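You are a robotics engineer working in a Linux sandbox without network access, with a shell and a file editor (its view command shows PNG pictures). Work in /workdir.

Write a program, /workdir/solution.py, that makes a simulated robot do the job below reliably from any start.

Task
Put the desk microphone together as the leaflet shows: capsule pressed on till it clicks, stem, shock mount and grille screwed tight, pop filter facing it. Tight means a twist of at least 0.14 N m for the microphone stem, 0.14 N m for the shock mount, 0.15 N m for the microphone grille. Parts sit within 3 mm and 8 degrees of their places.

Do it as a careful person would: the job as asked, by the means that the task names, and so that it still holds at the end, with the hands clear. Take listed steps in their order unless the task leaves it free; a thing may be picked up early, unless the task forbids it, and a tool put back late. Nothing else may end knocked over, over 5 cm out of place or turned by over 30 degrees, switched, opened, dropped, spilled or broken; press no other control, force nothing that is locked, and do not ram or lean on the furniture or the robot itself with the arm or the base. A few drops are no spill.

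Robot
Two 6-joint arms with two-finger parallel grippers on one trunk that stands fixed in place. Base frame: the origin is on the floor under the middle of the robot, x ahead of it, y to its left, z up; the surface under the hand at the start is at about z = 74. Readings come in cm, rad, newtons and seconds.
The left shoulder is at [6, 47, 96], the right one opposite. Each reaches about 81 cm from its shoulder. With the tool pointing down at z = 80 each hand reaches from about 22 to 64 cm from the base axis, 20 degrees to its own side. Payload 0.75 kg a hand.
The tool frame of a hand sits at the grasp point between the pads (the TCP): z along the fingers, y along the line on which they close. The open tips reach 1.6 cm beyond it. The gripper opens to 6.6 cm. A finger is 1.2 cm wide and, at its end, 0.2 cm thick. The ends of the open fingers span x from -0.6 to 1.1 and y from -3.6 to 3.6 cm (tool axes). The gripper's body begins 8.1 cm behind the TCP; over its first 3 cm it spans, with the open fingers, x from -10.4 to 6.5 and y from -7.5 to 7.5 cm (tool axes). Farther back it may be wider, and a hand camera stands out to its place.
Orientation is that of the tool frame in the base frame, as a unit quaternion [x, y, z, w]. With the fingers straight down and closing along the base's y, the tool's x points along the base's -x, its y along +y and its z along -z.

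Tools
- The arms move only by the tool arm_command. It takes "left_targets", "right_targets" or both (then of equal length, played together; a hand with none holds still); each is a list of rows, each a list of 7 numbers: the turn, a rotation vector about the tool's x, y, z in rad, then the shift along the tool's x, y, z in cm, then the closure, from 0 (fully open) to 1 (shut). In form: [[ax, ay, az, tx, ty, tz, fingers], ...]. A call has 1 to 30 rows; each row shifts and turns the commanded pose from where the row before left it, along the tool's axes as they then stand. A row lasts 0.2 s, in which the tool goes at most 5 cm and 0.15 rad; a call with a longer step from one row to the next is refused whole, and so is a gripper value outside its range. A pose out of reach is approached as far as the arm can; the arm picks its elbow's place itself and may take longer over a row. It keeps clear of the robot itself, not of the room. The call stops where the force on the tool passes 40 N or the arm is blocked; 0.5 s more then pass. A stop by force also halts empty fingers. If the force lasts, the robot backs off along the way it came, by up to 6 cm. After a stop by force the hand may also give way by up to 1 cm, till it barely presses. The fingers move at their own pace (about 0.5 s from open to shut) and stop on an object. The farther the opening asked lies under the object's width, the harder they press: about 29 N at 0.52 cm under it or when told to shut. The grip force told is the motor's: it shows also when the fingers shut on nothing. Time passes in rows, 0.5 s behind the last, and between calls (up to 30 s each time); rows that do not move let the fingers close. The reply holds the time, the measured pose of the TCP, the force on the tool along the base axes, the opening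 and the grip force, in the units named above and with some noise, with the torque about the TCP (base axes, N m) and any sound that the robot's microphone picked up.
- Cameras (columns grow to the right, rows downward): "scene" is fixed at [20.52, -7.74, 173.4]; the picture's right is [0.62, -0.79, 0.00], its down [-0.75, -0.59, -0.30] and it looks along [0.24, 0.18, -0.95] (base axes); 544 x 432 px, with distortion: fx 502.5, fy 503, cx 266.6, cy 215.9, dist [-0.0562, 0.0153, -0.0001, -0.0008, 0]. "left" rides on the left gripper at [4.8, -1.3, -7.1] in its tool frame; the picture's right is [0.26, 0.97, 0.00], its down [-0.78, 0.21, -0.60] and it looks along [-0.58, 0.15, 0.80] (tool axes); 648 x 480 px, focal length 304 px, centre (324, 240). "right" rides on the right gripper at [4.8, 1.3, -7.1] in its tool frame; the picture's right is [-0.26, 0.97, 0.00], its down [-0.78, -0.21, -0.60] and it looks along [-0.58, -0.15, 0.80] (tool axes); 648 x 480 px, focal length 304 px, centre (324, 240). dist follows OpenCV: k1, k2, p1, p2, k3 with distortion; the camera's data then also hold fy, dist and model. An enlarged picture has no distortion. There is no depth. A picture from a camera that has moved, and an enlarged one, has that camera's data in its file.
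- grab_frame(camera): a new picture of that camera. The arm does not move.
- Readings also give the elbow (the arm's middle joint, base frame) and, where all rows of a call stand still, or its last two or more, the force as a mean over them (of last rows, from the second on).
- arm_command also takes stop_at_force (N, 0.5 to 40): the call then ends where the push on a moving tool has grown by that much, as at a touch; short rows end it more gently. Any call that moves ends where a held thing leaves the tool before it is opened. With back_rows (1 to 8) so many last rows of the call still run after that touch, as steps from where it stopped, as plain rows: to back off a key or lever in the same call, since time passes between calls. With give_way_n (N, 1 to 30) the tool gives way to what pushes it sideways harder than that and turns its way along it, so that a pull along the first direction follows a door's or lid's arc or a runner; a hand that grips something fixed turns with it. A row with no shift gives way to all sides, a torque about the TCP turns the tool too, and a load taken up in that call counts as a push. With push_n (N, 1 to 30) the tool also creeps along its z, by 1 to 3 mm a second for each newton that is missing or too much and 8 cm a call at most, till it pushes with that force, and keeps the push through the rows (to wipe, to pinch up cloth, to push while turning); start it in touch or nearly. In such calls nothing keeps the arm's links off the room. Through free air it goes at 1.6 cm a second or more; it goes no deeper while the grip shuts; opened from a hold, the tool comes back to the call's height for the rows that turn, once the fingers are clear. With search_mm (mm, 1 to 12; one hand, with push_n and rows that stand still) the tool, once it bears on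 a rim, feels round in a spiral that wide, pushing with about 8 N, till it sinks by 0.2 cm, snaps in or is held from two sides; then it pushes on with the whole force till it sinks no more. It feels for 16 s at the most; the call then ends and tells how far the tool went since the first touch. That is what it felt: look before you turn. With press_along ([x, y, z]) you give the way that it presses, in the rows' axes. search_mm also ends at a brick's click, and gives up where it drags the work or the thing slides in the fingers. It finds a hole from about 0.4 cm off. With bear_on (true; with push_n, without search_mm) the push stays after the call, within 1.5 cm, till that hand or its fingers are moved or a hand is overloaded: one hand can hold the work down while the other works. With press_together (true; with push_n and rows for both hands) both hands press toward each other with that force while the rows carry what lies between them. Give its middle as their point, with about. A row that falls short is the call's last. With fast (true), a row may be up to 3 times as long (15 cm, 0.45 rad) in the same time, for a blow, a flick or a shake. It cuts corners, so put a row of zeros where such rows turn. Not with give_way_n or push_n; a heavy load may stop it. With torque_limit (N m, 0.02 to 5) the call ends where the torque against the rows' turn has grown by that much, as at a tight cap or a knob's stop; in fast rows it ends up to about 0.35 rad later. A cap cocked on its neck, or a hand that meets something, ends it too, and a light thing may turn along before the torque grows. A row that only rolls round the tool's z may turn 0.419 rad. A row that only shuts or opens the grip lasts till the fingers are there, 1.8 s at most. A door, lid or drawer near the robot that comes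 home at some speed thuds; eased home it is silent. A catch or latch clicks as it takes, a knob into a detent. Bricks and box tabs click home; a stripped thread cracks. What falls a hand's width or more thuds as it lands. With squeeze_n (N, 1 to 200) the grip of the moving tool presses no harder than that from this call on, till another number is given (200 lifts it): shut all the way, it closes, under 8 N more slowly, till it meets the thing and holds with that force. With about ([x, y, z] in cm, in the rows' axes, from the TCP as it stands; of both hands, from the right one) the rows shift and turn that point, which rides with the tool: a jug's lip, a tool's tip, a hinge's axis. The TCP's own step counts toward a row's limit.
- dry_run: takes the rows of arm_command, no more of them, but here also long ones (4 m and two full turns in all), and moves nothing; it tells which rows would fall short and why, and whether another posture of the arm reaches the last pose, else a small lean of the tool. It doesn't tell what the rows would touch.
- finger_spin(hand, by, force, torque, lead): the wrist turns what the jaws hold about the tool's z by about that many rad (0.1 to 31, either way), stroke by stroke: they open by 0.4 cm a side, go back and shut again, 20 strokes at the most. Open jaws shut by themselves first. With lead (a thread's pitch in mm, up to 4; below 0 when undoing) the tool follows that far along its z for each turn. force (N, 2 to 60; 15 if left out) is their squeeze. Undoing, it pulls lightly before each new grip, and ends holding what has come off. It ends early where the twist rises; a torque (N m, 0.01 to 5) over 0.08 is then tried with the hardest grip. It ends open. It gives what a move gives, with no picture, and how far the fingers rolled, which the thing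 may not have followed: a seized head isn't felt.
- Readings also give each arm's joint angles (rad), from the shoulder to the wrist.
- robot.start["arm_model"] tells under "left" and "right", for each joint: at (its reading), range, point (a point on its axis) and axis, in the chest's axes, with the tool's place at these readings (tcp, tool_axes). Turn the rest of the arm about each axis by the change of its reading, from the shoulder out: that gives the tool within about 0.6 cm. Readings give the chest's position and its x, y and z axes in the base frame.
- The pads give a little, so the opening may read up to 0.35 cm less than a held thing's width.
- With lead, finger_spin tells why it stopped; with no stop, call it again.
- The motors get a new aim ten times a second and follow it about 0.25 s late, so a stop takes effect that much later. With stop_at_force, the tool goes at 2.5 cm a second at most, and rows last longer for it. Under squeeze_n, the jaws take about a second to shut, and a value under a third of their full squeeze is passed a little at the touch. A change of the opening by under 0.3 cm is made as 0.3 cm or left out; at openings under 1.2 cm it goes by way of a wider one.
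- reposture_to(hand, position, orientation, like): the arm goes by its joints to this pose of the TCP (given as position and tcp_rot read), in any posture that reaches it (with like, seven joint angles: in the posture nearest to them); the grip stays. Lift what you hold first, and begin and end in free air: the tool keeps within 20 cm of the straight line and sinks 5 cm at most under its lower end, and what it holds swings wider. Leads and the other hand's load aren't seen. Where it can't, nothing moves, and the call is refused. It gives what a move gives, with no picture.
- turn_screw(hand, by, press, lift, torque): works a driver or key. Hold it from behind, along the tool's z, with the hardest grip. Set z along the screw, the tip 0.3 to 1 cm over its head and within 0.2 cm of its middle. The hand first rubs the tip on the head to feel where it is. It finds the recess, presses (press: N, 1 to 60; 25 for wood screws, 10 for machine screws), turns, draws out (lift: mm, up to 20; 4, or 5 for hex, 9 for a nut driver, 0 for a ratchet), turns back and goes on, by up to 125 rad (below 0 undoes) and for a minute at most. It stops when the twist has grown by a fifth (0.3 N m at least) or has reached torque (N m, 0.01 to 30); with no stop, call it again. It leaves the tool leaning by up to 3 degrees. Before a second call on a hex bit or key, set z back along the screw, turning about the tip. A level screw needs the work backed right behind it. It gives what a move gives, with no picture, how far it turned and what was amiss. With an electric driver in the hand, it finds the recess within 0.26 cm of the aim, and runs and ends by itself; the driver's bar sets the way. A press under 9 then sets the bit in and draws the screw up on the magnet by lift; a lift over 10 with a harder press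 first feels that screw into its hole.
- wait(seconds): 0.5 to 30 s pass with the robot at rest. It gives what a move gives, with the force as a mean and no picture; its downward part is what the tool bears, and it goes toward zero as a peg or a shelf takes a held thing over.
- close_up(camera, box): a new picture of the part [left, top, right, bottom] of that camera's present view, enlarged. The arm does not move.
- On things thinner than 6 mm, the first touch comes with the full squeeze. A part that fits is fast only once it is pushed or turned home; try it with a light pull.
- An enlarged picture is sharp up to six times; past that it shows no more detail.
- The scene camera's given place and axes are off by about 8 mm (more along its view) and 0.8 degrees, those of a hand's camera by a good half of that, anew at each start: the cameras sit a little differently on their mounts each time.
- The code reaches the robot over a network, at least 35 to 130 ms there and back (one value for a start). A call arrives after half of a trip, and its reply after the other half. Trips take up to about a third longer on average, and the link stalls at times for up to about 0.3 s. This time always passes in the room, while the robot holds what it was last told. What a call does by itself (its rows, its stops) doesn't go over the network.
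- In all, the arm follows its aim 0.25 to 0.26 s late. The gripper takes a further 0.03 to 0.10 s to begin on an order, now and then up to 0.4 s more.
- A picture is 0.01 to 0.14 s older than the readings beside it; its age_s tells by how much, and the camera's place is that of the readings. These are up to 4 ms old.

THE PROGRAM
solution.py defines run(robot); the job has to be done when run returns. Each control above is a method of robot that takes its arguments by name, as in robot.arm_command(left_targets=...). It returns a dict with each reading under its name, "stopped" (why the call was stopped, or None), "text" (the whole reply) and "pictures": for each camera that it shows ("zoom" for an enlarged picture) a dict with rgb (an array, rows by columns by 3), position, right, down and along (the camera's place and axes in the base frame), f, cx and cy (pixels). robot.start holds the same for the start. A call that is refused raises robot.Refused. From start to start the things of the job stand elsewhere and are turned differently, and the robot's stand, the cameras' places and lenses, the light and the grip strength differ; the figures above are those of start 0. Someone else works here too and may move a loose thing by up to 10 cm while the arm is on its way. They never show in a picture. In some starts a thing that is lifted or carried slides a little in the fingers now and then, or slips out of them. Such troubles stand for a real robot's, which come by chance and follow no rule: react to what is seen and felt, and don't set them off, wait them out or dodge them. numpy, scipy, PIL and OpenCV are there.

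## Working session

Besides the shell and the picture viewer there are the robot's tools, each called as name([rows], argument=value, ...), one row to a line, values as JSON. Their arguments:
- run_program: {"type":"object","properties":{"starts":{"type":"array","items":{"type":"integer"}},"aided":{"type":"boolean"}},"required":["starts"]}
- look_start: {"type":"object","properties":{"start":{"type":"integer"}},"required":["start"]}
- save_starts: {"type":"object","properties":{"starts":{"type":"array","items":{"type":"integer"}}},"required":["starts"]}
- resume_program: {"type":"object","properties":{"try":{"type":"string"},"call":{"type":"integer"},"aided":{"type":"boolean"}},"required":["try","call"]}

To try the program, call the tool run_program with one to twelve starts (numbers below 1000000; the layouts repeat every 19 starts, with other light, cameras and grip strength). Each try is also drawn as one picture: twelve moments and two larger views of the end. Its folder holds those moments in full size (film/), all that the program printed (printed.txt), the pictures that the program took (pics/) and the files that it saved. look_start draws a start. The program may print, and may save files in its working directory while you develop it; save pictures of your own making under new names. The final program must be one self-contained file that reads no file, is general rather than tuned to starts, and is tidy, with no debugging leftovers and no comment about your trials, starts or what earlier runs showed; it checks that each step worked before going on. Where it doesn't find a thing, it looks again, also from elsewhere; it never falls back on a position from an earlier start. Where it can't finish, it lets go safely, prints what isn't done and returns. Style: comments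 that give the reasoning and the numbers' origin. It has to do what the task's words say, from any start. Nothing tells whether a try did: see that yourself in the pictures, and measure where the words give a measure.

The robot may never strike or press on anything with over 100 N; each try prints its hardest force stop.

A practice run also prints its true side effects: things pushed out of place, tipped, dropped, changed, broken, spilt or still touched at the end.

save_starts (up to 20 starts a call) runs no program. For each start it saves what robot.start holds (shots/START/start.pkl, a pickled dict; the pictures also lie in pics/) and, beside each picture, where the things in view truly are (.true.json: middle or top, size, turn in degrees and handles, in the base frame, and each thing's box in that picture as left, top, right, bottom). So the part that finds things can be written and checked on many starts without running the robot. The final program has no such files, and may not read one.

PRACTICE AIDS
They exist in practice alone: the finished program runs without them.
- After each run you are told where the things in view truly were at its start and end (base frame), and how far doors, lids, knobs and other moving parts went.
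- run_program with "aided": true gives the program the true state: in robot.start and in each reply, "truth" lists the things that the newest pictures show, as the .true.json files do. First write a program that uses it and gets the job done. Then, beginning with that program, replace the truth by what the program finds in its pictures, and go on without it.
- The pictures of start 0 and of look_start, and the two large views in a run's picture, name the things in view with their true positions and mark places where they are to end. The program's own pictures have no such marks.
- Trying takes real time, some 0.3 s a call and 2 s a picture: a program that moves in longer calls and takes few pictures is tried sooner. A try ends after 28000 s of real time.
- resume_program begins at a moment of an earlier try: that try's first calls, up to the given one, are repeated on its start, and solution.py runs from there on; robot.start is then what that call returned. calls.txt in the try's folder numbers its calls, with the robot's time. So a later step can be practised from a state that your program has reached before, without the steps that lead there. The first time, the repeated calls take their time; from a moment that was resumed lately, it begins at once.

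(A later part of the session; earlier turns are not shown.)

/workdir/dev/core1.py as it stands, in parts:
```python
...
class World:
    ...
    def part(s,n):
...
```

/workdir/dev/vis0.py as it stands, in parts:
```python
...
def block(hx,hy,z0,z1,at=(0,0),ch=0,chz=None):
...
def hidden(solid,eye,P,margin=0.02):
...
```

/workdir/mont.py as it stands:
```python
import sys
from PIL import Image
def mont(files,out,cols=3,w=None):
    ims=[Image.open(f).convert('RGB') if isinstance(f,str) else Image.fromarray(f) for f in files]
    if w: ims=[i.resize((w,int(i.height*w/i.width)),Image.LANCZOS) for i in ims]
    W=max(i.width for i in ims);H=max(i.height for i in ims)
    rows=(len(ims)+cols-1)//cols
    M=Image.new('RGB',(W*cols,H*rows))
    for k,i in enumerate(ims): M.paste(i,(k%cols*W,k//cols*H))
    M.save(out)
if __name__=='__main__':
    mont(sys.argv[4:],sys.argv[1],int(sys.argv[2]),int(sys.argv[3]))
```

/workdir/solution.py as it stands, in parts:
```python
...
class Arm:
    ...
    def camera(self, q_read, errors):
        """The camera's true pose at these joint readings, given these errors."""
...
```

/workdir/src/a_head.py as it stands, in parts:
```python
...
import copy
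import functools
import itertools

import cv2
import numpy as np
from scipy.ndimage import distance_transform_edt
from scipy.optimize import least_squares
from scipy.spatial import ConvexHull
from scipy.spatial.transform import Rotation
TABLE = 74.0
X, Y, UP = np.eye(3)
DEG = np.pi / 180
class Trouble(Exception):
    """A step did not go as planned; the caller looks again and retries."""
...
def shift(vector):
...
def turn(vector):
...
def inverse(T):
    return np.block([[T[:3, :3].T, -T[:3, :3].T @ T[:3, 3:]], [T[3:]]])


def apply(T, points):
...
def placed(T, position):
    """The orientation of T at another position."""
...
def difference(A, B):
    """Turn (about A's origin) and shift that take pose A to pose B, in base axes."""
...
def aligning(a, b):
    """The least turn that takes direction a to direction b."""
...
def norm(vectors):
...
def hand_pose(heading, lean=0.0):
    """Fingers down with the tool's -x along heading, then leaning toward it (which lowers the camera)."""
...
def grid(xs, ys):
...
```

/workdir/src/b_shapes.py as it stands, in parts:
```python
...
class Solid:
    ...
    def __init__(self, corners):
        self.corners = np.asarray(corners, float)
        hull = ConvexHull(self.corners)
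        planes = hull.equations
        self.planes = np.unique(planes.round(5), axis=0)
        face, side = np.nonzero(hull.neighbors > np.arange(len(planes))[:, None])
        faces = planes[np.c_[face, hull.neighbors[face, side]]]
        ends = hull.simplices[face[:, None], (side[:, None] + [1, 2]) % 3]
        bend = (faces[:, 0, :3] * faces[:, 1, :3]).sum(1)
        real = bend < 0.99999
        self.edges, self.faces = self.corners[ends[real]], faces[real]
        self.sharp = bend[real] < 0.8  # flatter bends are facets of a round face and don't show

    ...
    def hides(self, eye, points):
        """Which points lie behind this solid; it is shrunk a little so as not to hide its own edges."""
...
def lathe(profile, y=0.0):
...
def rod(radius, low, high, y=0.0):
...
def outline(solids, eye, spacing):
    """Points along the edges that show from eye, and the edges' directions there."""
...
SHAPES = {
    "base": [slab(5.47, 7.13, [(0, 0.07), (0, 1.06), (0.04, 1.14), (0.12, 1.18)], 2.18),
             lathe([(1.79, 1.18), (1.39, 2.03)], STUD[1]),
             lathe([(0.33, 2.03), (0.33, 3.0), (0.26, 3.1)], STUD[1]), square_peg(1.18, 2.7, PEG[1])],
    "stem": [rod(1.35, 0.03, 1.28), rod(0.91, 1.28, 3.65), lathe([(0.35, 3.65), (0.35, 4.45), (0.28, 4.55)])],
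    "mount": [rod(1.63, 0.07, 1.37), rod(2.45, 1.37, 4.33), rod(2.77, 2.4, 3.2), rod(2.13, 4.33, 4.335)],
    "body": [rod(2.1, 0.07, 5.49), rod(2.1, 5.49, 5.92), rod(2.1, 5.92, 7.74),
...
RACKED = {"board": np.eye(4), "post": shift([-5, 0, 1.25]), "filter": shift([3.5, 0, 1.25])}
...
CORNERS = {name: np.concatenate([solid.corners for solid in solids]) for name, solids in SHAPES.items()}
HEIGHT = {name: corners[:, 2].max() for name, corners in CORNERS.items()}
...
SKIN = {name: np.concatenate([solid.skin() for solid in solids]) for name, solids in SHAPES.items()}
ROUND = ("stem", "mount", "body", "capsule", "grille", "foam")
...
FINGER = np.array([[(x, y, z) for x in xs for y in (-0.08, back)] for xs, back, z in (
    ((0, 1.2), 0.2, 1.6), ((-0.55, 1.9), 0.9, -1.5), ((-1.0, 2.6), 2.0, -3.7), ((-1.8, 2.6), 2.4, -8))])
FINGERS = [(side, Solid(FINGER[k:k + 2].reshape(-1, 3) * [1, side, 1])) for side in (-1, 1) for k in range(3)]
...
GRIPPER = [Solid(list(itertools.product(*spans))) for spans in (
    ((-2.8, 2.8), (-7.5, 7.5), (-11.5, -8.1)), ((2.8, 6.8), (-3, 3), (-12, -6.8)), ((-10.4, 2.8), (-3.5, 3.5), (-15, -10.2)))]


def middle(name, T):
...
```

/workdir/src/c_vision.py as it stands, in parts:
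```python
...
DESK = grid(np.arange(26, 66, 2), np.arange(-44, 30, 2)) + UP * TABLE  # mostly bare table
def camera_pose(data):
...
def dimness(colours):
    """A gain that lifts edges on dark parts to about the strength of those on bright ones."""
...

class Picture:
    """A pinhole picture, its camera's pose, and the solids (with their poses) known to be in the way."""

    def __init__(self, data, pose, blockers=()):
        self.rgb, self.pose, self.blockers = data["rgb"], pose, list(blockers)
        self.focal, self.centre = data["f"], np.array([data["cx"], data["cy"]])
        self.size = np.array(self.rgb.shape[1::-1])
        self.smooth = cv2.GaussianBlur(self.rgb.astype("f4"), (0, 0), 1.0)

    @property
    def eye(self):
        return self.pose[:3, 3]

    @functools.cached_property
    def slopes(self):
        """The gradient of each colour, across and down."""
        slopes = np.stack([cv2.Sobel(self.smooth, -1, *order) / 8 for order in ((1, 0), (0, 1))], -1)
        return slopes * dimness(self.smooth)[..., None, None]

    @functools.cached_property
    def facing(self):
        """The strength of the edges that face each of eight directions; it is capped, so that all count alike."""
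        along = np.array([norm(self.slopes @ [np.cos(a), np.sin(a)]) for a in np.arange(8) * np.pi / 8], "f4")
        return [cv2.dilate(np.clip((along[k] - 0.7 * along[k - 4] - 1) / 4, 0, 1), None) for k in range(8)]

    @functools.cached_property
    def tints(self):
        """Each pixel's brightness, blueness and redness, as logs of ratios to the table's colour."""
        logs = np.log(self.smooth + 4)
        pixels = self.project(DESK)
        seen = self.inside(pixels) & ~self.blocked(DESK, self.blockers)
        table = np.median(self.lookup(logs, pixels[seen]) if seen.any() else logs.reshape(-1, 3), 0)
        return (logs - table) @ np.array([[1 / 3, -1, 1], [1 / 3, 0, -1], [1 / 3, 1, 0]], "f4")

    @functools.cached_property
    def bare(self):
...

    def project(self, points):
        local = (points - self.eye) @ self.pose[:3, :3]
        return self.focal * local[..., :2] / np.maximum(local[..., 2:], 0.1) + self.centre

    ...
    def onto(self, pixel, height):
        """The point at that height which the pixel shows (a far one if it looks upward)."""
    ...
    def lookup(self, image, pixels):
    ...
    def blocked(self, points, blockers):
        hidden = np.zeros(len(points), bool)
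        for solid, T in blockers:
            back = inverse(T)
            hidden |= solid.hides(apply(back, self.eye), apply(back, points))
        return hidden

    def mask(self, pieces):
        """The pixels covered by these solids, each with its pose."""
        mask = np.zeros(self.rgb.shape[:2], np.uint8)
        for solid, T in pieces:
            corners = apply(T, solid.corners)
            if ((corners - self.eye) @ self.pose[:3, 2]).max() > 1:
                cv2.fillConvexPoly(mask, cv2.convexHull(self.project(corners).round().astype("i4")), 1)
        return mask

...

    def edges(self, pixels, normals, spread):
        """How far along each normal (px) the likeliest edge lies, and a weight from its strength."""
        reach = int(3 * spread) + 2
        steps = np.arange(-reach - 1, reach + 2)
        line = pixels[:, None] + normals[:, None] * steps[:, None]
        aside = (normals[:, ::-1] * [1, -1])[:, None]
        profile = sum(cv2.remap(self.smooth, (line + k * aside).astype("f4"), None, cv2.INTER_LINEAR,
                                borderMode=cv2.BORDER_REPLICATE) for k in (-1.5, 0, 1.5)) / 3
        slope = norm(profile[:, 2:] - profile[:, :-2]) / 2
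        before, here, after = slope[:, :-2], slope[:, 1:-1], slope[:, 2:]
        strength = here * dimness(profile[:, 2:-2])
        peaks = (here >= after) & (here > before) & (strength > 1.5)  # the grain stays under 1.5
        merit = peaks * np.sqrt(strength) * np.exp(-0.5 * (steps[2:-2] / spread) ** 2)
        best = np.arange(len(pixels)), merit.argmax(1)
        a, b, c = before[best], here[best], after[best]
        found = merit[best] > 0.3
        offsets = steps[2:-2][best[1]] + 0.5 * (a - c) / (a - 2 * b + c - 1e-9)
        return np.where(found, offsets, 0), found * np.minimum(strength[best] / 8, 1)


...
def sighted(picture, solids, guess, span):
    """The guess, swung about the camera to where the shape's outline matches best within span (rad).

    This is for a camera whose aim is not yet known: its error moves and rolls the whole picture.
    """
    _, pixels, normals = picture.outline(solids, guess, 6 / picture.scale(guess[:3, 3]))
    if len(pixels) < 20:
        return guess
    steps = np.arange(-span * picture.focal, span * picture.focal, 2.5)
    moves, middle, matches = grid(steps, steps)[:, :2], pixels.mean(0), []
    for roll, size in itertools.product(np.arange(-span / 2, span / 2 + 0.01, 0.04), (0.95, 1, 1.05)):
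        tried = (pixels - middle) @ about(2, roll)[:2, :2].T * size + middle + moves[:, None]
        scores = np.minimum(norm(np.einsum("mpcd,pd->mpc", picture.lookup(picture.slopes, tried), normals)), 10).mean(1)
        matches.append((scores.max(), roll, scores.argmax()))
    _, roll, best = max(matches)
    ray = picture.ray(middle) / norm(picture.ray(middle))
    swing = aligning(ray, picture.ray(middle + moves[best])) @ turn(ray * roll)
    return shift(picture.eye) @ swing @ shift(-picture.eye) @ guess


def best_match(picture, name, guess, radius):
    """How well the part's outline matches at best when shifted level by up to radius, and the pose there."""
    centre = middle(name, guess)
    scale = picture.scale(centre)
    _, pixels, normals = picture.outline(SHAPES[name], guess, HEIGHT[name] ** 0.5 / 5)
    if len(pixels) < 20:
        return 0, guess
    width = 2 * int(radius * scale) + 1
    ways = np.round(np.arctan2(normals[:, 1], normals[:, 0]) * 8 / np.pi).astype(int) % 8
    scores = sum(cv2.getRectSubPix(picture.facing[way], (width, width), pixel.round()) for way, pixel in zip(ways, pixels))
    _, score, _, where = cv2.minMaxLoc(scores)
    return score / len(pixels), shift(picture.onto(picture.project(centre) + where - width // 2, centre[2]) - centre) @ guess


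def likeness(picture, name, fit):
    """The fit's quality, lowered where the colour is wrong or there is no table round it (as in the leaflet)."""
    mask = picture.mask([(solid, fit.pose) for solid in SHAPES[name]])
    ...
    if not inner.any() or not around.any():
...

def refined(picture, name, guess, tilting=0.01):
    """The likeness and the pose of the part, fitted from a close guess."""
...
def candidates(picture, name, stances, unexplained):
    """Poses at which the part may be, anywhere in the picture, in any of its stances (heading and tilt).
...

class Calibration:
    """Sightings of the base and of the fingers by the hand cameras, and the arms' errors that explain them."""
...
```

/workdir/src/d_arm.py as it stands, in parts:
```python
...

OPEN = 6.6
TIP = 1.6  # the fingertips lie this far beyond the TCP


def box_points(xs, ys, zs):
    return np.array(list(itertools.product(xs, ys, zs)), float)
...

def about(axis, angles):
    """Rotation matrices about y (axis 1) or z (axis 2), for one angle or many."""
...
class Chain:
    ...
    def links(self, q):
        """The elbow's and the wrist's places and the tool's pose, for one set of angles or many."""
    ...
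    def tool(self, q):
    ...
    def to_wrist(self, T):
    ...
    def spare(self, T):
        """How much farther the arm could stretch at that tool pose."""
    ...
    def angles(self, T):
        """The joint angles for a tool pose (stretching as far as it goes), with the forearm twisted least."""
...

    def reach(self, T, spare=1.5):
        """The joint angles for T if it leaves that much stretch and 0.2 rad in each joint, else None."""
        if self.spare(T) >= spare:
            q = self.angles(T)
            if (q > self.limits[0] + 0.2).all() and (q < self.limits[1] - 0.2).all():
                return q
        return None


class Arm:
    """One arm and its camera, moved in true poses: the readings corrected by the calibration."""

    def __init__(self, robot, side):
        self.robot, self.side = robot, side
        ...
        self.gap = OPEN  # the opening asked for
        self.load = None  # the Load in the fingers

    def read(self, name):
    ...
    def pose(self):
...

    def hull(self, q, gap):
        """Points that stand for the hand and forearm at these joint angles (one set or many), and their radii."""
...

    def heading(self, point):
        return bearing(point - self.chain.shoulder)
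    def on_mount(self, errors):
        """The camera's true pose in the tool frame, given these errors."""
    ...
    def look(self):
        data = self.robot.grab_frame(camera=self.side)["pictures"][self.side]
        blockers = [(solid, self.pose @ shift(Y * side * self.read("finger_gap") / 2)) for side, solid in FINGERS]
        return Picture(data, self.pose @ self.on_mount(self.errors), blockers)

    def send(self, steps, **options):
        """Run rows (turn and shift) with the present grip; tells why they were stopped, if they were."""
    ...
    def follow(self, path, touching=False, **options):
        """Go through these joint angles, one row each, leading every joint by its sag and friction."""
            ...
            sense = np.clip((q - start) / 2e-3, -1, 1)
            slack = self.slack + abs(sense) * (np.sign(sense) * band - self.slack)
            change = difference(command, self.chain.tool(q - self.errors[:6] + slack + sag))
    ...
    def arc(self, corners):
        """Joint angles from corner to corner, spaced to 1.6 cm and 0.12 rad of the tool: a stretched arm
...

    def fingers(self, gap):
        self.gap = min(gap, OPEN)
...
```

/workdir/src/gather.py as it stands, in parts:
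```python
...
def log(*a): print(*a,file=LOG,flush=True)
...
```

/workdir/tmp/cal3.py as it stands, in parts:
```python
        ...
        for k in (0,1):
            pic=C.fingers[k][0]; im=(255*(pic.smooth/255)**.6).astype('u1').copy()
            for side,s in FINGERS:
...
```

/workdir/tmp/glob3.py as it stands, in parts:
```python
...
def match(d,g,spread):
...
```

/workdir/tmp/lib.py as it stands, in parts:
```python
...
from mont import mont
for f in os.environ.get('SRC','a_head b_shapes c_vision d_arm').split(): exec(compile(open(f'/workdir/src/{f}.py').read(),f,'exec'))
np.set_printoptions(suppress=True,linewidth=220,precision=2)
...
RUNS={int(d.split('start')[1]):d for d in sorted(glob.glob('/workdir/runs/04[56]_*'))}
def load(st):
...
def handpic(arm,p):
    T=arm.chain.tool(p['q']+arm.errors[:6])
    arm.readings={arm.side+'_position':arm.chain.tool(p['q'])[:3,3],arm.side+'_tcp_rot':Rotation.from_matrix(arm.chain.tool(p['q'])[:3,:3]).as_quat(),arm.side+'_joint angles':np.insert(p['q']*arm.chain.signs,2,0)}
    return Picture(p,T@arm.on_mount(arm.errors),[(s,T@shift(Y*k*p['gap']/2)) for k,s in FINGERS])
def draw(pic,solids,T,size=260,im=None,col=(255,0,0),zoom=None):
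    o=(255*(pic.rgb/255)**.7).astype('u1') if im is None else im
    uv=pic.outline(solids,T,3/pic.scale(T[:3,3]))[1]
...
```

View /workdir/tmp/a.png

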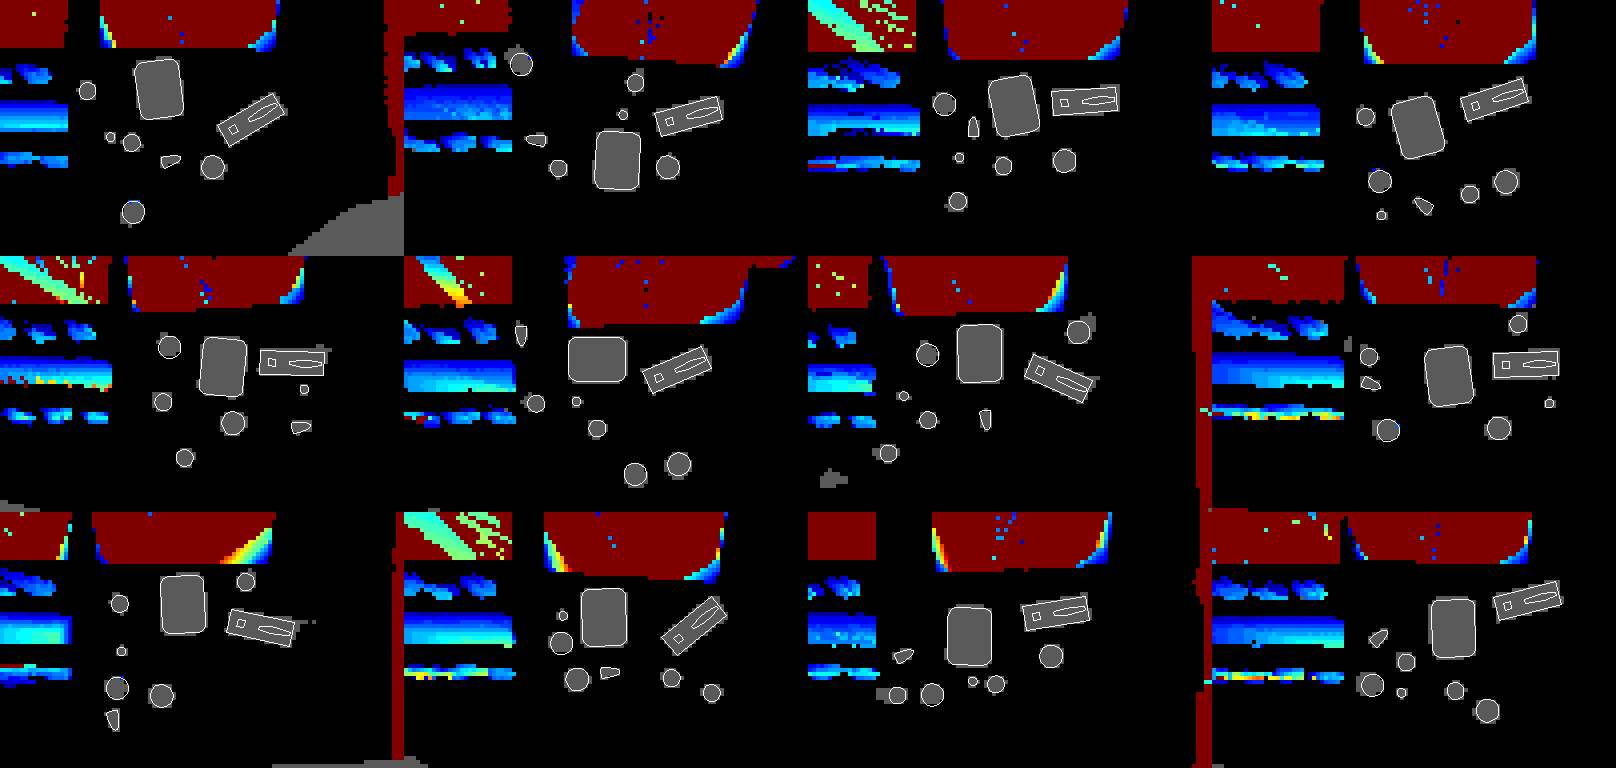

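```bash
cd /workdir; python3 - <<'E'
s=open('src/d_arm.py').read()
a=s.index('OPEN = 6.6'); b=s.index('def about')
s=s[:a]+'''OPEN = 6.6
LINK_RADIUS = 4.5


'''+s[b:]
a=s.index('    def reach(self'); b=s.index('class Arm')
s=s[:a]+'''    def reach(self, T, spare=1.5):
        """The joint angles for T if it leaves that much stretch and 0.2 rad in each joint, else None.

        The twist stays well under a quarter turn, beyond which the arm might take its other posture.
        """
        if self.spare(T) >= spare:
            q = self.angles(T)
            if (q > self.limits[0] + 0.2).all() and (q < self.limits[1] - 0.2).all() and abs(q[3]) < 1.3:
                return q
        return None


'''+s[b:]
a=s.index('    def hull(self'); b=s.index('    def heading')
s=s[:a]+'''    def pieces(self):
        """The solids of the fingers and of what they hold, each with its pose."""
        T = self.pose
        fingers = [(solid, T @ shift(Y * side * self.read("finger_gap") / 2)) for side, solid in FINGERS]
        return fingers + [(solid, T @ self.held) for solid in SHAPES.get(self.load, [])]

    def skin(self):
        """Points on the hand and forearm, for the other arm to keep clear of."""
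        elbow, wrist, T = self.chain.links(self.q)
        line = np.r_[np.linspace(elbow, wrist, 10), np.linspace(wrist, apply(T, -12 * UP), 4)]
        tube = (line[:, None] + LINK_RADIUS * np.r_[np.eye(3), -np.eye(3)]).reshape(-1, 3)
        return np.concatenate([tube, apply(T, GRIPPER_SKIN)] + [apply(P, solid.corners) for solid, P in self.pieces()[:6]])

    def distances(self, q, gap, points):
        """How far the points lie from the forearm, hand and load at these joint angles, up to 5 cm.

        The fingers work close to things and are guided by eye, so they are granted 0.7 cm.
        """
        elbow, wrist, T = self.chain.links(q)
        share = np.clip((points - wrist) @ (elbow - wrist) / self.chain.lengths[1] ** 2, 0, 1)
        distances = np.minimum(norm(points - wrist - share[:, None] * (elbow - wrist)) - LINK_RADIUS, 5)
        local = apply(inverse(T), points)
        near = (abs(local - [-2, 0, -6]) < [14, 13, 21]).all(1)
        local = local[near]
        folded = np.c_[local[:, 0], abs(local[:, 1]) - gap / 2, local[:, 2]]
        distances[near] = np.min(
            [distances[near], norm(local - np.clip(local, -20 * UP, -13 * UP)) - LINK_RADIUS]
            + [solid.distance(local) for solid in GRIPPER] + [solid.distance(folded) + 0.7 for _, solid in FINGERS[3:]]
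            + [solid.distance(apply(inverse(self.held), local)) + 0.7 for solid in SHAPES.get(self.load, [])], 0)
        return distances

    def clearance(self, q, gap, points):
        """The least distance from the points and from the table."""
        T = self.chain.tool(q)
        tips = apply(T, FINGER.reshape(-1, 3) * [1, 0, 1])
        if self.load:
            tips = np.r_[tips, apply(T @ self.held, CORNERS[self.load])]
        lowest = min(tips[:, 2].min() + 0.7, apply(T, GRIPPER_SKIN)[:, 2].min())
        return min(lowest - TABLE, self.distances(q, gap, points).min())

'''+s[b:]
s=s.replace('''        self.load = None  # the Load in the fingers
''','''        self.load, self.held = None, np.eye(4)  # the name of the part in the fingers, and its pose in the tool frame
''')
a=s.index('        blockers = [(solid, self.pose'); b=s.index('    def send')
s=s[:a]+'''        return Picture(data, self.pose @ self.on_mount(self.errors), self.pieces())

    def viewpoint(self, target, aside, lean, roll, distance):
        """A tool pose from which the camera sees the target in the upper part of its picture, above the fingers."""
        aim = self.mount[:3, :3] @ [0, -0.42, 1]
        sight = hand_pose(self.heading(target) + aside, lean)
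        T = sight @ turn(UP * roll) @ aligning(aim / norm(aim), UP)
        return placed(T, target - distance * sight[:3, 2] - T[:3, :3] @ self.mount[:3, 3])

'''+s[b:]
s=s.replace("slack = self.slack + abs(sense) * (np.sign(sense) * band - self.slack)","slack = sense * band + (1 - abs(sense)) * np.clip(self.slack, -band, band)")
s=s.replace('''    def fingers(self, gap):''','''    def ease(self):
        """Take the command back to where the arm stands, so that it stops pushing."""
        self.follow([self.q], touching=True)

    def lower(self, goal, deepest, give=0.25):
        """Feel straight down through goal until the hand trails by give, which takes a few newtons, or is
        deepest below it. Returns the height over goal at which it ended."""
        aim = height = self.pose[2, 3] - goal[2, 3]
        while height - aim < give and height > -deepest:
            aim = min(aim, height) - 0.2
            self.move(shift(UP * aim) @ goal, touching=True)
            height = self.pose[2, 3] - goal[2, 3]
        return height

    def fingers(self, gap):''')
open('src/d_arm.py','w').write(s)
s=open('src/b_shapes.py').read()
s=s.replace('''(-15, -10.2)))]
''','''(-15, -10.2)))]
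GRIPPER_SKIN = np.concatenate([np.linspace(*solid.edges.swapaxes(0, 1), 6).reshape(-1, 3) for solid in GRIPPER])
''')
open('src/b_shapes.py','w').write(s)
E
cat > src/e_cell.py <<'E'


# ---------------------------------------------------------------- the work place

ORDER = ("stem", "mount", "body", "capsule", "grille", "foam", "post", "filter")  # as in the leaflet
LYING = {name: 90 * DEG for name in ORDER} | {"stem": 100 * DEG}  # the tilt of a part on its side
CELLS = grid(np.arange(20, 84), np.arange(-46, 47)) + UP * TABLE


def stances(name, fallen):
    """The headings and tilts in which to look for a part. The stem is laid out lying, the others standing."""
    standing = [(heading, 0) for heading in np.arange(0, 360, 360 if name in ROUND else 8) * DEG]
    if name not in ORDER or not (fallen or name == "stem"):
        return standing
    lying = [(heading, LYING[name]) for heading in np.arange(0, 360, 12) * DEG]
    return standing + lying + [(0, np.pi)] * (fallen and name in ROUND)


class Cell:
    """What is known of the work place, how it is found out, and how a hand gets about in it."""

    def __init__(self, robot):
        self.robot = robot
        self.left, self.right = self.arms = Arm(robot, "left"), Arm(robot, "right")
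        self.calibration = Calibration(self.arms)
        self.scene = camera_pose(robot.start["pictures"]["scene"])
        self.poses = {}  # of the parts that are not in a hand
        self.built = ["base"]
        # Points on all else that stands on the table. Until that is mapped, the hands stay 15 cm up
        # and short of the far edge, where the leaflet stands.
        self.others = CELLS[::3] + UP * np.where(CELLS[::3, :1] > 65, 27, 15)
        self.homes = {arm: self.home(arm) for arm in self.arms}

    # ---- getting about

    def obstacles(self, arm=None, without=()):
        points = [apply(T, SKIN[name]) for name, T in self.poses.items() if name not in without]
        return np.concatenate([self.others] + points + [other.skin() for other in self.arms if arm and other is not arm])

    def home(self, arm):
        """Folded up by the shoulder, swung to where the arm hides least of the table from the scene camera."""
        q = arm.chain.angles(placed(hand_pose(0), arm.chain.shoulder + [22, 0, 8]))
        rays = np.linspace(DESK[::5], self.scene[:3, 3], 30)
        swung = [q + np.eye(6)[0] * angle * DEG for angle in (0, 25, -25, 50, -50, 75, -75)]
        return min(swung, key=lambda q: (arm.distances(q, OPEN, rays.reshape(-1, 3)) < 3).reshape(30, -1).any(0).sum())

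    def route(self, arm, goal):
        """The lowest way to these joint angles that keeps 2.5 cm from everything, or as much as its ends do."""
        points, start, routes = self.obstacles(arm), arm.q, []
        for height, inward in [(0, 0), *itertools.product((10, 14, 18, 23, 28, 34), (0, 8, 16))]:
            vias = []
            for q in (start, goal):
                T = arm.chain.tool(q)
                T[2, 3] = max(T[2, 3], TABLE + height)
                out = np.array([np.cos(q[0]), np.sin(q[0]), 0])
                pull = np.clip(norm(arm.chain.to_wrist(T)[:2]) - 22, 0, inward + max(0, 1.5 - arm.chain.spare(T)))
                vias.append(np.clip(arm.chain.angles(shift(-out * pull) @ T), *arm.chain.limits))
            path = arm.arc([start, *vias, goal] if height else [start, goal])
            room = np.array([arm.clearance(q, arm.gap, points) for q in [start] + path])
            rows = np.arange(len(room))
            wanted = np.minimum(2.5, np.minimum(room[0] + 0.25 * rows, room[-1] + 0.25 * rows[::-1]) - 0.3)
            routes.append(((room - wanted).min(), path))
            if routes[-1][0] >= 0:
                break
        margin, path = max(routes, key=lambda route: route[0])
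        if margin < -1.8:
            raise Trouble(f"no free way for the {arm.side} hand")
        return path

    def travel(self, arm, goal):
        """Go to these joint angles, round whatever is known."""
        for _ in range(3):
            if abs(arm.q - goal).max() < 0.01 or not arm.follow(self.route(arm, goal)):
                return
            if arm.load and arm.read("finger_gap") < 0.3:
                break
        raise Trouble(f"the {arm.side} hand was stopped on its way")

    def use(self, arm):
        """Get the other arm out of the way."""
        for other in self.arms:
            if other is not arm and abs(other.q - self.homes[other]).max() > 0.1:
                self.travel(other, self.homes[other])

    def view(self, arm, target, aside=0, lean=30, roll=0, distance=32):
        """A picture of the target from the free viewpoint nearest to the one asked for (degrees, cm), if any."""
        asked, points = np.array([aside, lean, distance]), self.obstacles(arm)
        options = itertools.product((-25, -12, 0, 12, 25), range(10, 61, 5), (26, 29, 32, 36, 40))
        for aside, lean, distance in sorted(options, key=lambda option: norm((option - asked) / [25, 15, 8])):
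            q = arm.chain.reach(arm.viewpoint(target, aside * DEG, lean * DEG, roll * DEG, distance), 2.5)
            if q is not None and q[4] > 0.35 and arm.clearance(q, OPEN, points) > 3:
                self.travel(arm, q)
                return [arm.look()]
        return []

    # ---- finding things

    def overview(self):
        """One sharp picture of the work area, pieced together from enlargements of the scene camera's view."""
        self.use(None)
        data = self.robot.start["pictures"]["scene"]
        whole = Picture(data, camera_pose(data))
        zoom = 11 / whole.scale(DESK.mean(0))  # 11 px per cm shows the smallest part 23 px wide
        area = CELLS[CELLS[:, 0] < 77][::7]
        pixels = whole.project(np.r_[area, area + UP * 8])
        pixels = pixels[whole.inside(pixels)]
        low, tile = pixels.min(0), whole.size / zoom
        size = (np.ptp(pixels, axis=0) * zoom).astype(int)
        centre = (whole.centre - low) * zoom
        canvas = np.full((size[1], size[0], 3), 128, np.uint8)
        for index in np.unique((pixels - low) // (0.9 * tile), axis=0):
            corner = np.clip(low + (0.9 * index - 0.05) * tile, 0, whole.size - tile)
            piece = self.robot.close_up(camera="scene", box=[int(v) for v in (*corner, *(corner + tile))])["pictures"]["zoom"]
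            k = whole.focal * zoom / piece["f"]
            cv2.warpAffine(piece["rgb"], np.c_[np.eye(2) * k, centre - k * np.array([piece["cx"], piece["cy"]])],
                           tuple(size.tolist()), canvas, borderMode=cv2.BORDER_TRANSPARENT)
        return Picture(dict(rgb=canvas, f=whole.focal * zoom, cx=centre[0], cy=centre[1]), self.scene)

    def sweep(self):
        """Pictures of the whole table from the hands."""
        pictures = []
        for arm, y in ((self.left, 14), (self.right, -16)):
            self.use(arm)
            for x, roll in ((36, 0), (50, 0), (62, 0)):
                pictures += self.view(arm, np.array([x, y, TABLE]), roll=roll)
        return pictures

    def pieces(self, without=()):
        return [(solid, T) for name, T in self.poses.items() if name not in without for solid in SHAPES[name]]

    def judge(self, name, guess, pictures):
        """The mean likeness in the three best of the nearest pictures that show the place, and the best fit."""
        centre, fits = middle(name, guess), []
        for picture in sorted(pictures, key=lambda picture: -picture.scale(centre)):
            picture = picture.behind(self.pieces([name]))
            if len(fits) < 6 and picture.shows(name, guess):
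                fits.append(refined(picture, name, best_match(picture, name, guess, 1.5)[1]))
        fits = sorted(fits, key=lambda fit: -fit[0])[:3]
        return (np.mean([score for score, _ in fits]), fits[0][1]) if fits else (0, guess)

    def identify(self, names, pictures, fallen=False):
        """Search one picture after the other for these parts; all pictures judge what is found."""
        for picture in pictures:
            names = [name for name in names if name not in self.poses]
            if not names:
                return
            unexplained = ~picture.bare & (cv2.dilate(picture.mask(self.pieces() + picture.blockers), None, iterations=4) == 0)
            found = [(*self.judge(name, T, pictures), name)
                     for name in names for T in candidates(picture, name, stances(name, fallen), unexplained)]
            for score, T, name in sorted(found, key=lambda one: -one[0]):
                apart = all(solid.distance(apply(inverse(P), middle(name, T))) > 0.5 for solid, P in self.pieces())
                if score > 0.42 and apart and name not in self.poses:
                    self.poses[name] = T

    def chart(self, pictures):
        """Map what else stands about: a cell holds something up to where a picture sees the table through it."""
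        voxels = CELLS[:, None] + UP * np.arange(0.5, 28)[:, None]
        free, taken = np.zeros((2, *voxels.shape[:2]))
        for picture in pictures:
            known = picture.mask(self.pieces() + picture.blockers) > 0
            pixels, scale = picture.project(voxels), picture.scale(voxels)
            inside = picture.inside(pixels)
            free += inside & (picture.lookup(distance_transform_edt(picture.bare & ~known), pixels) > 0.5 * scale)
            taken += (inside & ~picture.lookup(picture.bare, pixels)
                      & (picture.lookup(distance_transform_edt(~known), pixels) > scale))
        solid = np.cumprod(free <= 0.1 * taken, 1) > 0
        solid &= (solid & (taken > 0))[:, :3].any(1)[:, None]
        solid &= KDTree(np.concatenate([apply(T, SKIN[name]) for name, T in self.poses.items()])).query(CELLS)[0][:, None] > 1.5
        # What has other things behind it is carved too little; nothing stands free that is much taller than wide.
        solid = solid.reshape(64, 93, -1)
        solid &= np.arange(28) < 4.5 + 3.5 * distance_transform_edt(solid[..., 0])[..., None]
        self.others = voxels[(solid & ~binary_erosion(solid, border_value=1)).reshape(free.shape)]
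E
python3 - <<'E'
s=open('/workdir/src/c_vision.py').read()
s=s.replace('''    def mask(self, pieces):''','''    def behind(self, pieces):
        """The same picture, with these solids in the way too."""
        other = copy.copy(self)
        other.blockers = self.blockers + pieces
        return other

    def shows(self, name, T):
        """Whether most of the part would be in view at that pose."""
        points = apply(T, SKIN[name][::len(SKIN[name]) // 20])
        return (self.inside(self.project(points)) & ~self.blocked(points, self.blockers)).mean() > 0.6

    def mask(self, pieces):''')
a=s.index('class Picture'); b=s.index('    def project(self')
s=s[:a]+'''class Picture:
    """A pinhole picture, its camera's pose, and the solids (with their poses) known to be in the way."""

    def __init__(self, data, pose, blockers=()):
        self.pose, self.blockers = pose, list(blockers)
        self.focal, self.centre = data["f"], np.array([data["cx"], data["cy"]])
        self.size = np.array(data["rgb"].shape[1::-1])
        self.smooth = cv2.GaussianBlur(data["rgb"].astype("f4"), (0, 0), 1.0)

        # The strength of the edges that face each of eight directions, capped so that all clear ones count alike.
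        across, down = (cv2.Sobel(self.smooth, -1, *order) / 8 for order in ((1, 0), (0, 1)))
        gain = dimness(self.smooth)
        along = [norm(across * math.cos(k * np.pi / 8) + down * math.sin(k * np.pi / 8)) * gain for k in range(8)]
        self.facing = [cv2.dilate(np.clip((along[k] - 0.7 * along[k - 4] - 1) * 64, 0, 255).astype(np.uint8), None)
                       for k in range(8)]

        # Each pixel's brightness, blueness and redness, as logs of ratios to the table's colour.
        logs, pixels = np.log(self.smooth + 4), self.project(DESK)
        seen = self.inside(pixels) & ~self.blocked(DESK, self.blockers)
        table = np.median(self.lookup(logs, pixels[seen]) if seen.any() else logs.reshape(-1, 3), 0)
        self.tints = (logs - table) @ np.array([[1 / 3, -1, 1], [1 / 3, 0, -1], [1 / 3, 1, 0]], "f4")
        self.bare = (abs(self.tints - [-0.15, -0.02, 0]) < [0.5, 0.13, 0.065]).all(-1)  # the table, lit or shaded

    @property
    def eye(self):
        return self.pose[:3, 3]

'''+s[b:]
s=s.replace("np.zeros(self.rgb.shape[:2], np.uint8)","np.zeros(self.size[::-1], np.uint8)")
s=s.replace('''    def edges(self, pixels''','''    def match(self, pixels, normals, radius):
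        """The best mean strength of edges along an outline moved by up to radius (px), and that move."""
        width = 2 * int(radius) + 1
        ways = np.round(np.arctan2(normals[:, 1], normals[:, 0]) * 8 / np.pi).astype(int) % 8
        scores = sum(cv2.getRectSubPix(self.facing[way], (width, width), pixel, patchType=cv2.CV_32F)
                     for way, pixel in zip(ways, pixels.round()))
        _, score, _, where = cv2.minMaxLoc(scores)
        return score / 255 / len(pixels), np.array(where) - width // 2

    def edges(self, pixels''')
a=s.index('    steps = np.arange(-span * picture.focal'); b=s.index('class Calibration') if s.index('class Calibration')<s.index('def best_match') else s.index('def best_match')
s=s[:a]+'''    centre = pixels.mean(0)
    _, move, roll = max(((*picture.match((pixels - centre) @ about(2, roll)[:2, :2].T * size + centre, normals,
                                         span * picture.focal), roll)
                         for roll in np.linspace(-span / 2, span / 2, 2 * int(span / 0.06) + 1)
                         for size in np.linspace(0.94, 1.06, 7)), key=lambda match: match[0])
    ray = picture.ray(centre) / norm(picture.ray(centre))
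    swing = aligning(ray, picture.ray(centre + move)) @ turn(ray * roll)
    return shift(picture.eye) @ swing @ shift(-picture.eye) @ guess


'''+s[b:]
a=s.index('    scale = picture.scale(centre)\n    _, pixels, normals = picture.outline(SHAPES[name]'); b=s.index('def likeness')
s=s[:a]+'''    _, pixels, normals = picture.outline(SHAPES[name], guess, HEIGHT[name] ** 0.5 / 5)
    if len(pixels) < 20:
        return 0, guess
    score, move = picture.match(pixels, normals, radius * picture.scale(centre))
    return score, shift(picture.onto(picture.project(centre) + move, centre[2]) - centre) @ guess


'''+s[b:]
s=s.replace('''        hidden = np.zeros(len(points), bool)
        for solid, T in blockers:
            back = inverse(T)
            hidden |= solid.hides(apply(back, self.eye), apply(back, points))
        return hidden''','''        hidden, rays = np.zeros(len(points), bool), points - self.eye
        rays /= norm(rays)[:, None]
        for solid, T in blockers:
            towards = apply(T, solid.centre) - self.eye
            close = towards @ towards - (rays @ towards) ** 2 < solid.radius ** 2
            if close.any():
                back = inverse(T)
                hidden[close] |= solid.hides(apply(back, self.eye), apply(back, points[close]))
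        return hidden''')
open('/workdir/src/c_vision.py','w').write(s)
s=open('/workdir/src/b_shapes.py').read()
s=s.replace('''        hull = ConvexHull(self.corners)''','''        self.centre = self.corners.mean(0)
        self.radius = norm(self.corners - self.centre).max()
        hull = ConvexHull(self.corners)''')
open('/workdir/src/b_shapes.py','w').write(s)
s=open('/workdir/src/a_head.py').read()
s=s.replace("import functools\nimport itertools","import itertools\nimport math").replace("import distance_transform_edt","import binary_erosion, distance_transform_edt").replace("import ConvexHull","import ConvexHull, KDTree")
s=s.replace('''    return np.block([[T[:3, :3].T, -T[:3, :3].T @ T[:3, 3:]], [T[3:]]])''','''    return np.linalg.inv(T)''')
open('/workdir/src/a_head.py','w').write(s)
s=open('/workdir/tmp/lib.py').read()
s=s.replace("'a_head b_shapes c_vision d_arm'","'a_head b_shapes c_vision d_arm e_cell'").replace("(pic.rgb/255)","(pic.smooth/255)").replace("arm.side+'_joint angles'","arm.side+'_finger_gap':6.6,arm.side+'_joint angles'")
open('/workdir/tmp/lib.py','w').write(s)
E
cat > tmp/det.py <<'E'
exec(open('tmp/lib.py').read())
for st in sorted(RUNS)[int(sys.argv[1])::2]:
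    D=load(st); c=Cell(D['robot']); arms=c.arms; E,B=pickle.load(open(f'tmp/err{st}.pkl','rb')); P=D['P']; P['rack']=P['post']@inverse(RACKED['post']); t0=time.time()
    for a,e in zip(arms,E): a.errors=e
    p=D['pics'][0]; pic=Picture(p,p['pose']); c.identify(['base'],[pic]); o=f"{st} {difference(P['base'],c.poses['base'])[2:5]} {time.time()-t0:.0f}s"
    pic.pose=B@inverse(c.poses['base'])@pic.pose; c.poses['base']=B
    pics=[pic]+[handpic(arms[p['side']=='right'],p) for p in D['pics'] if p['tag']=='cal']
    c.identify(['rack',*ROUND],pics); Dl=B@inverse(P['base'])
    for n in ['rack',*ROUND]:
        o+=f" {n} "+(f"{c.judge(n,c.poses[n],pics)[0]:.2f}/{norm(difference(Dl@P[n],c.poses[n])[3:]):.1f}" if n in c.poses else 'MISSING')
    c.chart(pics); print(o,len(c.others),f'{time.time()-t0:.0f}s',flush=True)
    c.robot=None
    for a in arms: a.robot=None
    pickle.dump(c,open(f'tmp/cell{st}.pkl','wb'))
E
export OMP_NUM_THREADS=1 OPENBLAS_NUM_THREADS=1; (python3 tmp/det.py 0 & python3 tmp/det.py 1; wait) 2>&1 | sort -n
```

```text
0 [0.01 0.66 0.28] 8s rack 0.68/0.4 stem 0.76/0.1 mount 0.51/0.5 body 0.67/0.3 capsule 0.69/0.2 grille 0.84/0.4 foam 0.96/0.2 3000 25s
1 [0.01 0.03 0.66] 9s rack 0.70/0.3 stem 0.76/0.1 mount MISSING body 0.58/0.2 capsule 0.73/0.1 grille 0.81/0.2 foam 0.99/0.1 4259 38s
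2 [-0.02  1.35 -0.7 ] 5s rack 0.74/0.1 stem 0.81/0.2 mount 0.63/0.2 body 0.70/0.3 capsule 0.58/0.1 grille 0.85/0.1 foam 0.94/0.1 4533 19s
3 [0.   0.53 0.52] 9s rack 0.60/0.1 stem 0.74/0.1 mount 0.56/0.1 body 0.59/0.1 capsule 0.69/0.2 grille 0.80/0.2 foam 0.84/0.2 4723 26s
4 [-0.01 -0.46  0.97] 7s rack 0.71/0.2 stem 0.58/0.1 mount 0.64/0.1 body 0.64/0.2 capsule 0.75/0.1 grille 0.89/0.2 foam 0.98/0.1 4566 22s
5 [ 0.    1.76 -2.44] 8s rack 0.60/0.5 stem 0.75/0.1 mount 0.41/0.3 body 0.62/0.1 capsule 0.68/0.2 grille 0.87/0.2 foam 0.70/0.5 4965 25s
6 [ 0.   -0.44 -0.94] 8s rack 0.67/0.1 stem 0.77/0.3 mount 0.69/0.2 body 0.47/0.3 capsule 0.73/0.4 grille 0.78/0.4 foam 0.69/0.2 3207 26s
7 [ 0.02 -0.51 -0.5 ] 8s rack 0.67/0.4 stem 0.72/0.2 mount 0.62/0.1 body 0.62/0.1 capsule 0.61/0.4 grille 0.79/0.3 foam 0.97/0.1 4818 36s
8 [ 0.   -0.02  1.14] 7s rack 0.67/0.1 stem 0.72/0.3 mount 0.55/0.1 body 0.62/0.1 capsule 0.71/0.1 grille 0.89/0.2 foam 0.84/0.2 2947 23s
9 [ 0.   -0.15  1.22] 8s rack 0.62/0.1 stem 0.75/0.1 mount 0.58/0.1 body 0.59/0.2 capsule 0.65/0.1 grille 0.70/0.3 foam 0.98/0.1 4326 29s
10 [ 0.   -1.28  1.6 ] 7s rack 0.63/0.1 stem 0.76/0.2 mount 0.58/0.2 body 0.69/0.3 capsule 0.66/0.1 grille 0.74/0.0 foam 0.94/0.0 3399 23s
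11 [-0.   -1.06  0.18] 9s rack 0.80/0.1 stem 0.74/0.1 mount 0.56/0.2 body 0.70/0.3 capsule 0.76/0.3 grille 0.78/0.2 foam 0.96/0.3 4439 27s
12 [0.   0.82 1.35] 9s rack 0.60/0.1 stem 0.74/0.1 mount 0.45/0.2 body 0.75/0.2 capsule 0.65/0.2 grille 0.91/0.3 foam 0.96/0.1 4296 27s
18 [-0.    1.01  0.22] 6s rack 0.77/0.2 stem 0.74/0.3 mount 0.60/0.1 body 0.65/0.1 capsule 0.70/0.1 grille 0.86/0.1 foam 0.86/0.1 5357 19s
```

```bash
cd /workdir; python3 - <<'E'
s=open('/workdir/src/b_shapes.py').read()
s=s.replace('"mount": [rod(1.63, 0.07, 1.37), rod(2.45, 1.37, 4.33), rod(2.77, 2.4, 3.2), rod(2.13, 4.33, 4.335)],','''"mount": [rod(1.63, 0.07, 1.37), lathe([(2.45, 1.37), (2.77, 2.4), (2.77, 3.2), (2.45, 4.33)]),
              rod(2.13, 4.33, 4.335)],''')
open('/workdir/src/b_shapes.py','w').write(s)
s=open('tmp/det.py').read()
s=s.replace("    c.identify(['rack',*ROUND],pics); Dl=B@inverse(P['base'])","""    Dl=B@inverse(P['base']); J=c.judge; bad={}
    def jj(n,T,p):
        r=J(n,T,p)
        if n!='rack' and min(norm(middle(n,r[1])-middle(m,Dl@P[m])) for m in P)>4: bad[n]=max(bad.get(n,0),round(float(r[0]),2))
        return r
    c.judge=jj; c.identify(['rack',*ROUND],pics); del c.judge; o=f'{st} {list(bad.values())}'""")
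open('tmp/det.py','w').write(s)
E
export OMP_NUM_THREADS=1 OPENBLAS_NUM_THREADS=1; (python3 tmp/det.py 0 & python3 tmp/det.py 1; wait) 2>&1 | sort -n | sed 's/rack.*mount/mount/; s/capsule.*//'
```

```text
0 [0.27, 0.14, 0.07, 0.17, 0.21, 0] mount 0.45/0.3 body 0.67/0.3 
1 [0.26, 0.27, 0.34, 0.27, 0.4, 0] mount MISSING body 0.58/0.2 
2 [0.17, 0.28, 0.37, 0.19, 0.3, 0] mount 0.65/0.2 body 0.70/0.3 
3 [0.34, 0.25, 0.26, 0.23, 0.14, 0] mount 0.64/0.1 body 0.59/0.1 
4 [0.24, 0.28, 0.35, 0.27, 0.28, 0] mount 0.71/0.1 body 0.64/0.2 
5 [0.26, 0.21, 0.19, 0.09, 0.22, 0] mount 0.36/0.3 body 0.62/0.1 
6 [0.26, 0.2, 0.2, 0.22, 0.22, 0] mount 0.78/0.2 body 0.47/0.3 
7 [0.41, 0.19, 0.28, 0.23, 0.22, 0.01] mount 0.53/0.0 body 0.62/0.1 
8 [0.31, 0.16, 0.18, 0.2, 0.29, 0] mount 0.55/0.1 body 0.62/0.1 
9 [0.3, 0.08, 0.31, 0.22, 0.37, 0] mount 0.66/0.3 body 0.59/0.2 
10 [0.28, 0.19, 0.22, 0.26, 0.19, 0] mount 0.52/0.1 body 0.69/0.3 
11 [0.25, 0.27, 0.33, 0.34, 0.2, 0] mount 0.62/0.2 body 0.70/0.3 
12 [0.23, 0.31, 0.05, 0.25, 0.37, 0] mount 0.57/0.6 body 0.75/0.2 
18 [0.44, 0.29, 0.32, 0.21, 0.16, 0] mount 0.66/0.1 body 0.65/0.1 
```

```bash
cd /workdir; export OMP_NUM_THREADS=1 OPENBLAS_NUM_THREADS=1
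cat > tmp/t.py <<'E'
exec(open('tmp/lib.py').read())
M=[]
for st in(1,5,0,12):
    D=load(st); arms=[Arm(D['robot'],h) for h in('left','right')]; E,B=pickle.load(open(f'tmp/err{st}.pkl','rb')); n='mount'; G=B@inverse(D['P']['base'])@D['P'][n]
    for a,e in zip(arms,E): a.errors=e
    pics=[handpic(arms[p['side']=='right'],p) for p in D['pics'] if p['tag']=='cal']; pics=[p for p in sorted(pics,key=lambda p:-p.scale(G[:3,3])) if p.shows(n,G)][:5]
    for pic in (pics*5)[:5]:
        s,T=refined(pic,n,best_match(pic,n,G,1.5)[1]); m=pic.mask([(x,T) for x in SHAPES[n]])>0; print(f'{s:.2f}',np.median(pic.tints[m],0),end=' '); M.append(draw(pic,SHAPES[n],T,200,col=(0,255,0)))
    print()
mont(M,'tmp/a.png',10)
E
python3 tmp/t.py
```

```text
0.32 [-1.61  0.07 -0.01] 0.20 [-1.7   0.04  0.01] 0.18 [-1.7   0.01  0.01] 0.17 [-1.68  0.01  0.02] 0.17 [-1.73  0.01  0.02] 
0.36 [-1.5   0.29 -0.04] 0.53 [-1.41  0.16 -0.02] 0.39 [-1.44  0.08 -0.01] 0.36 [-1.5   0.29 -0.04] 0.53 [-1.41  0.16 -0.02] 
0.45 [-1.33  0.33 -0.1 ] 0.67 [-1.43  0.31 -0.08] 0.21 [-1.67  0.07  0.02] 0.13 [-1.65 -0.02  0.04] 0.45 [-1.33  0.33 -0.1 ] 
0.54 [-1.    0.35 -0.11] 0.39 [-1.55  0.32 -0.09] 0.18 [-1.59  0.07 -0.02] 0.53 [-1.66  0.29 -0.06] 0.43 [-1.56  0.15 -0.01] 
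```

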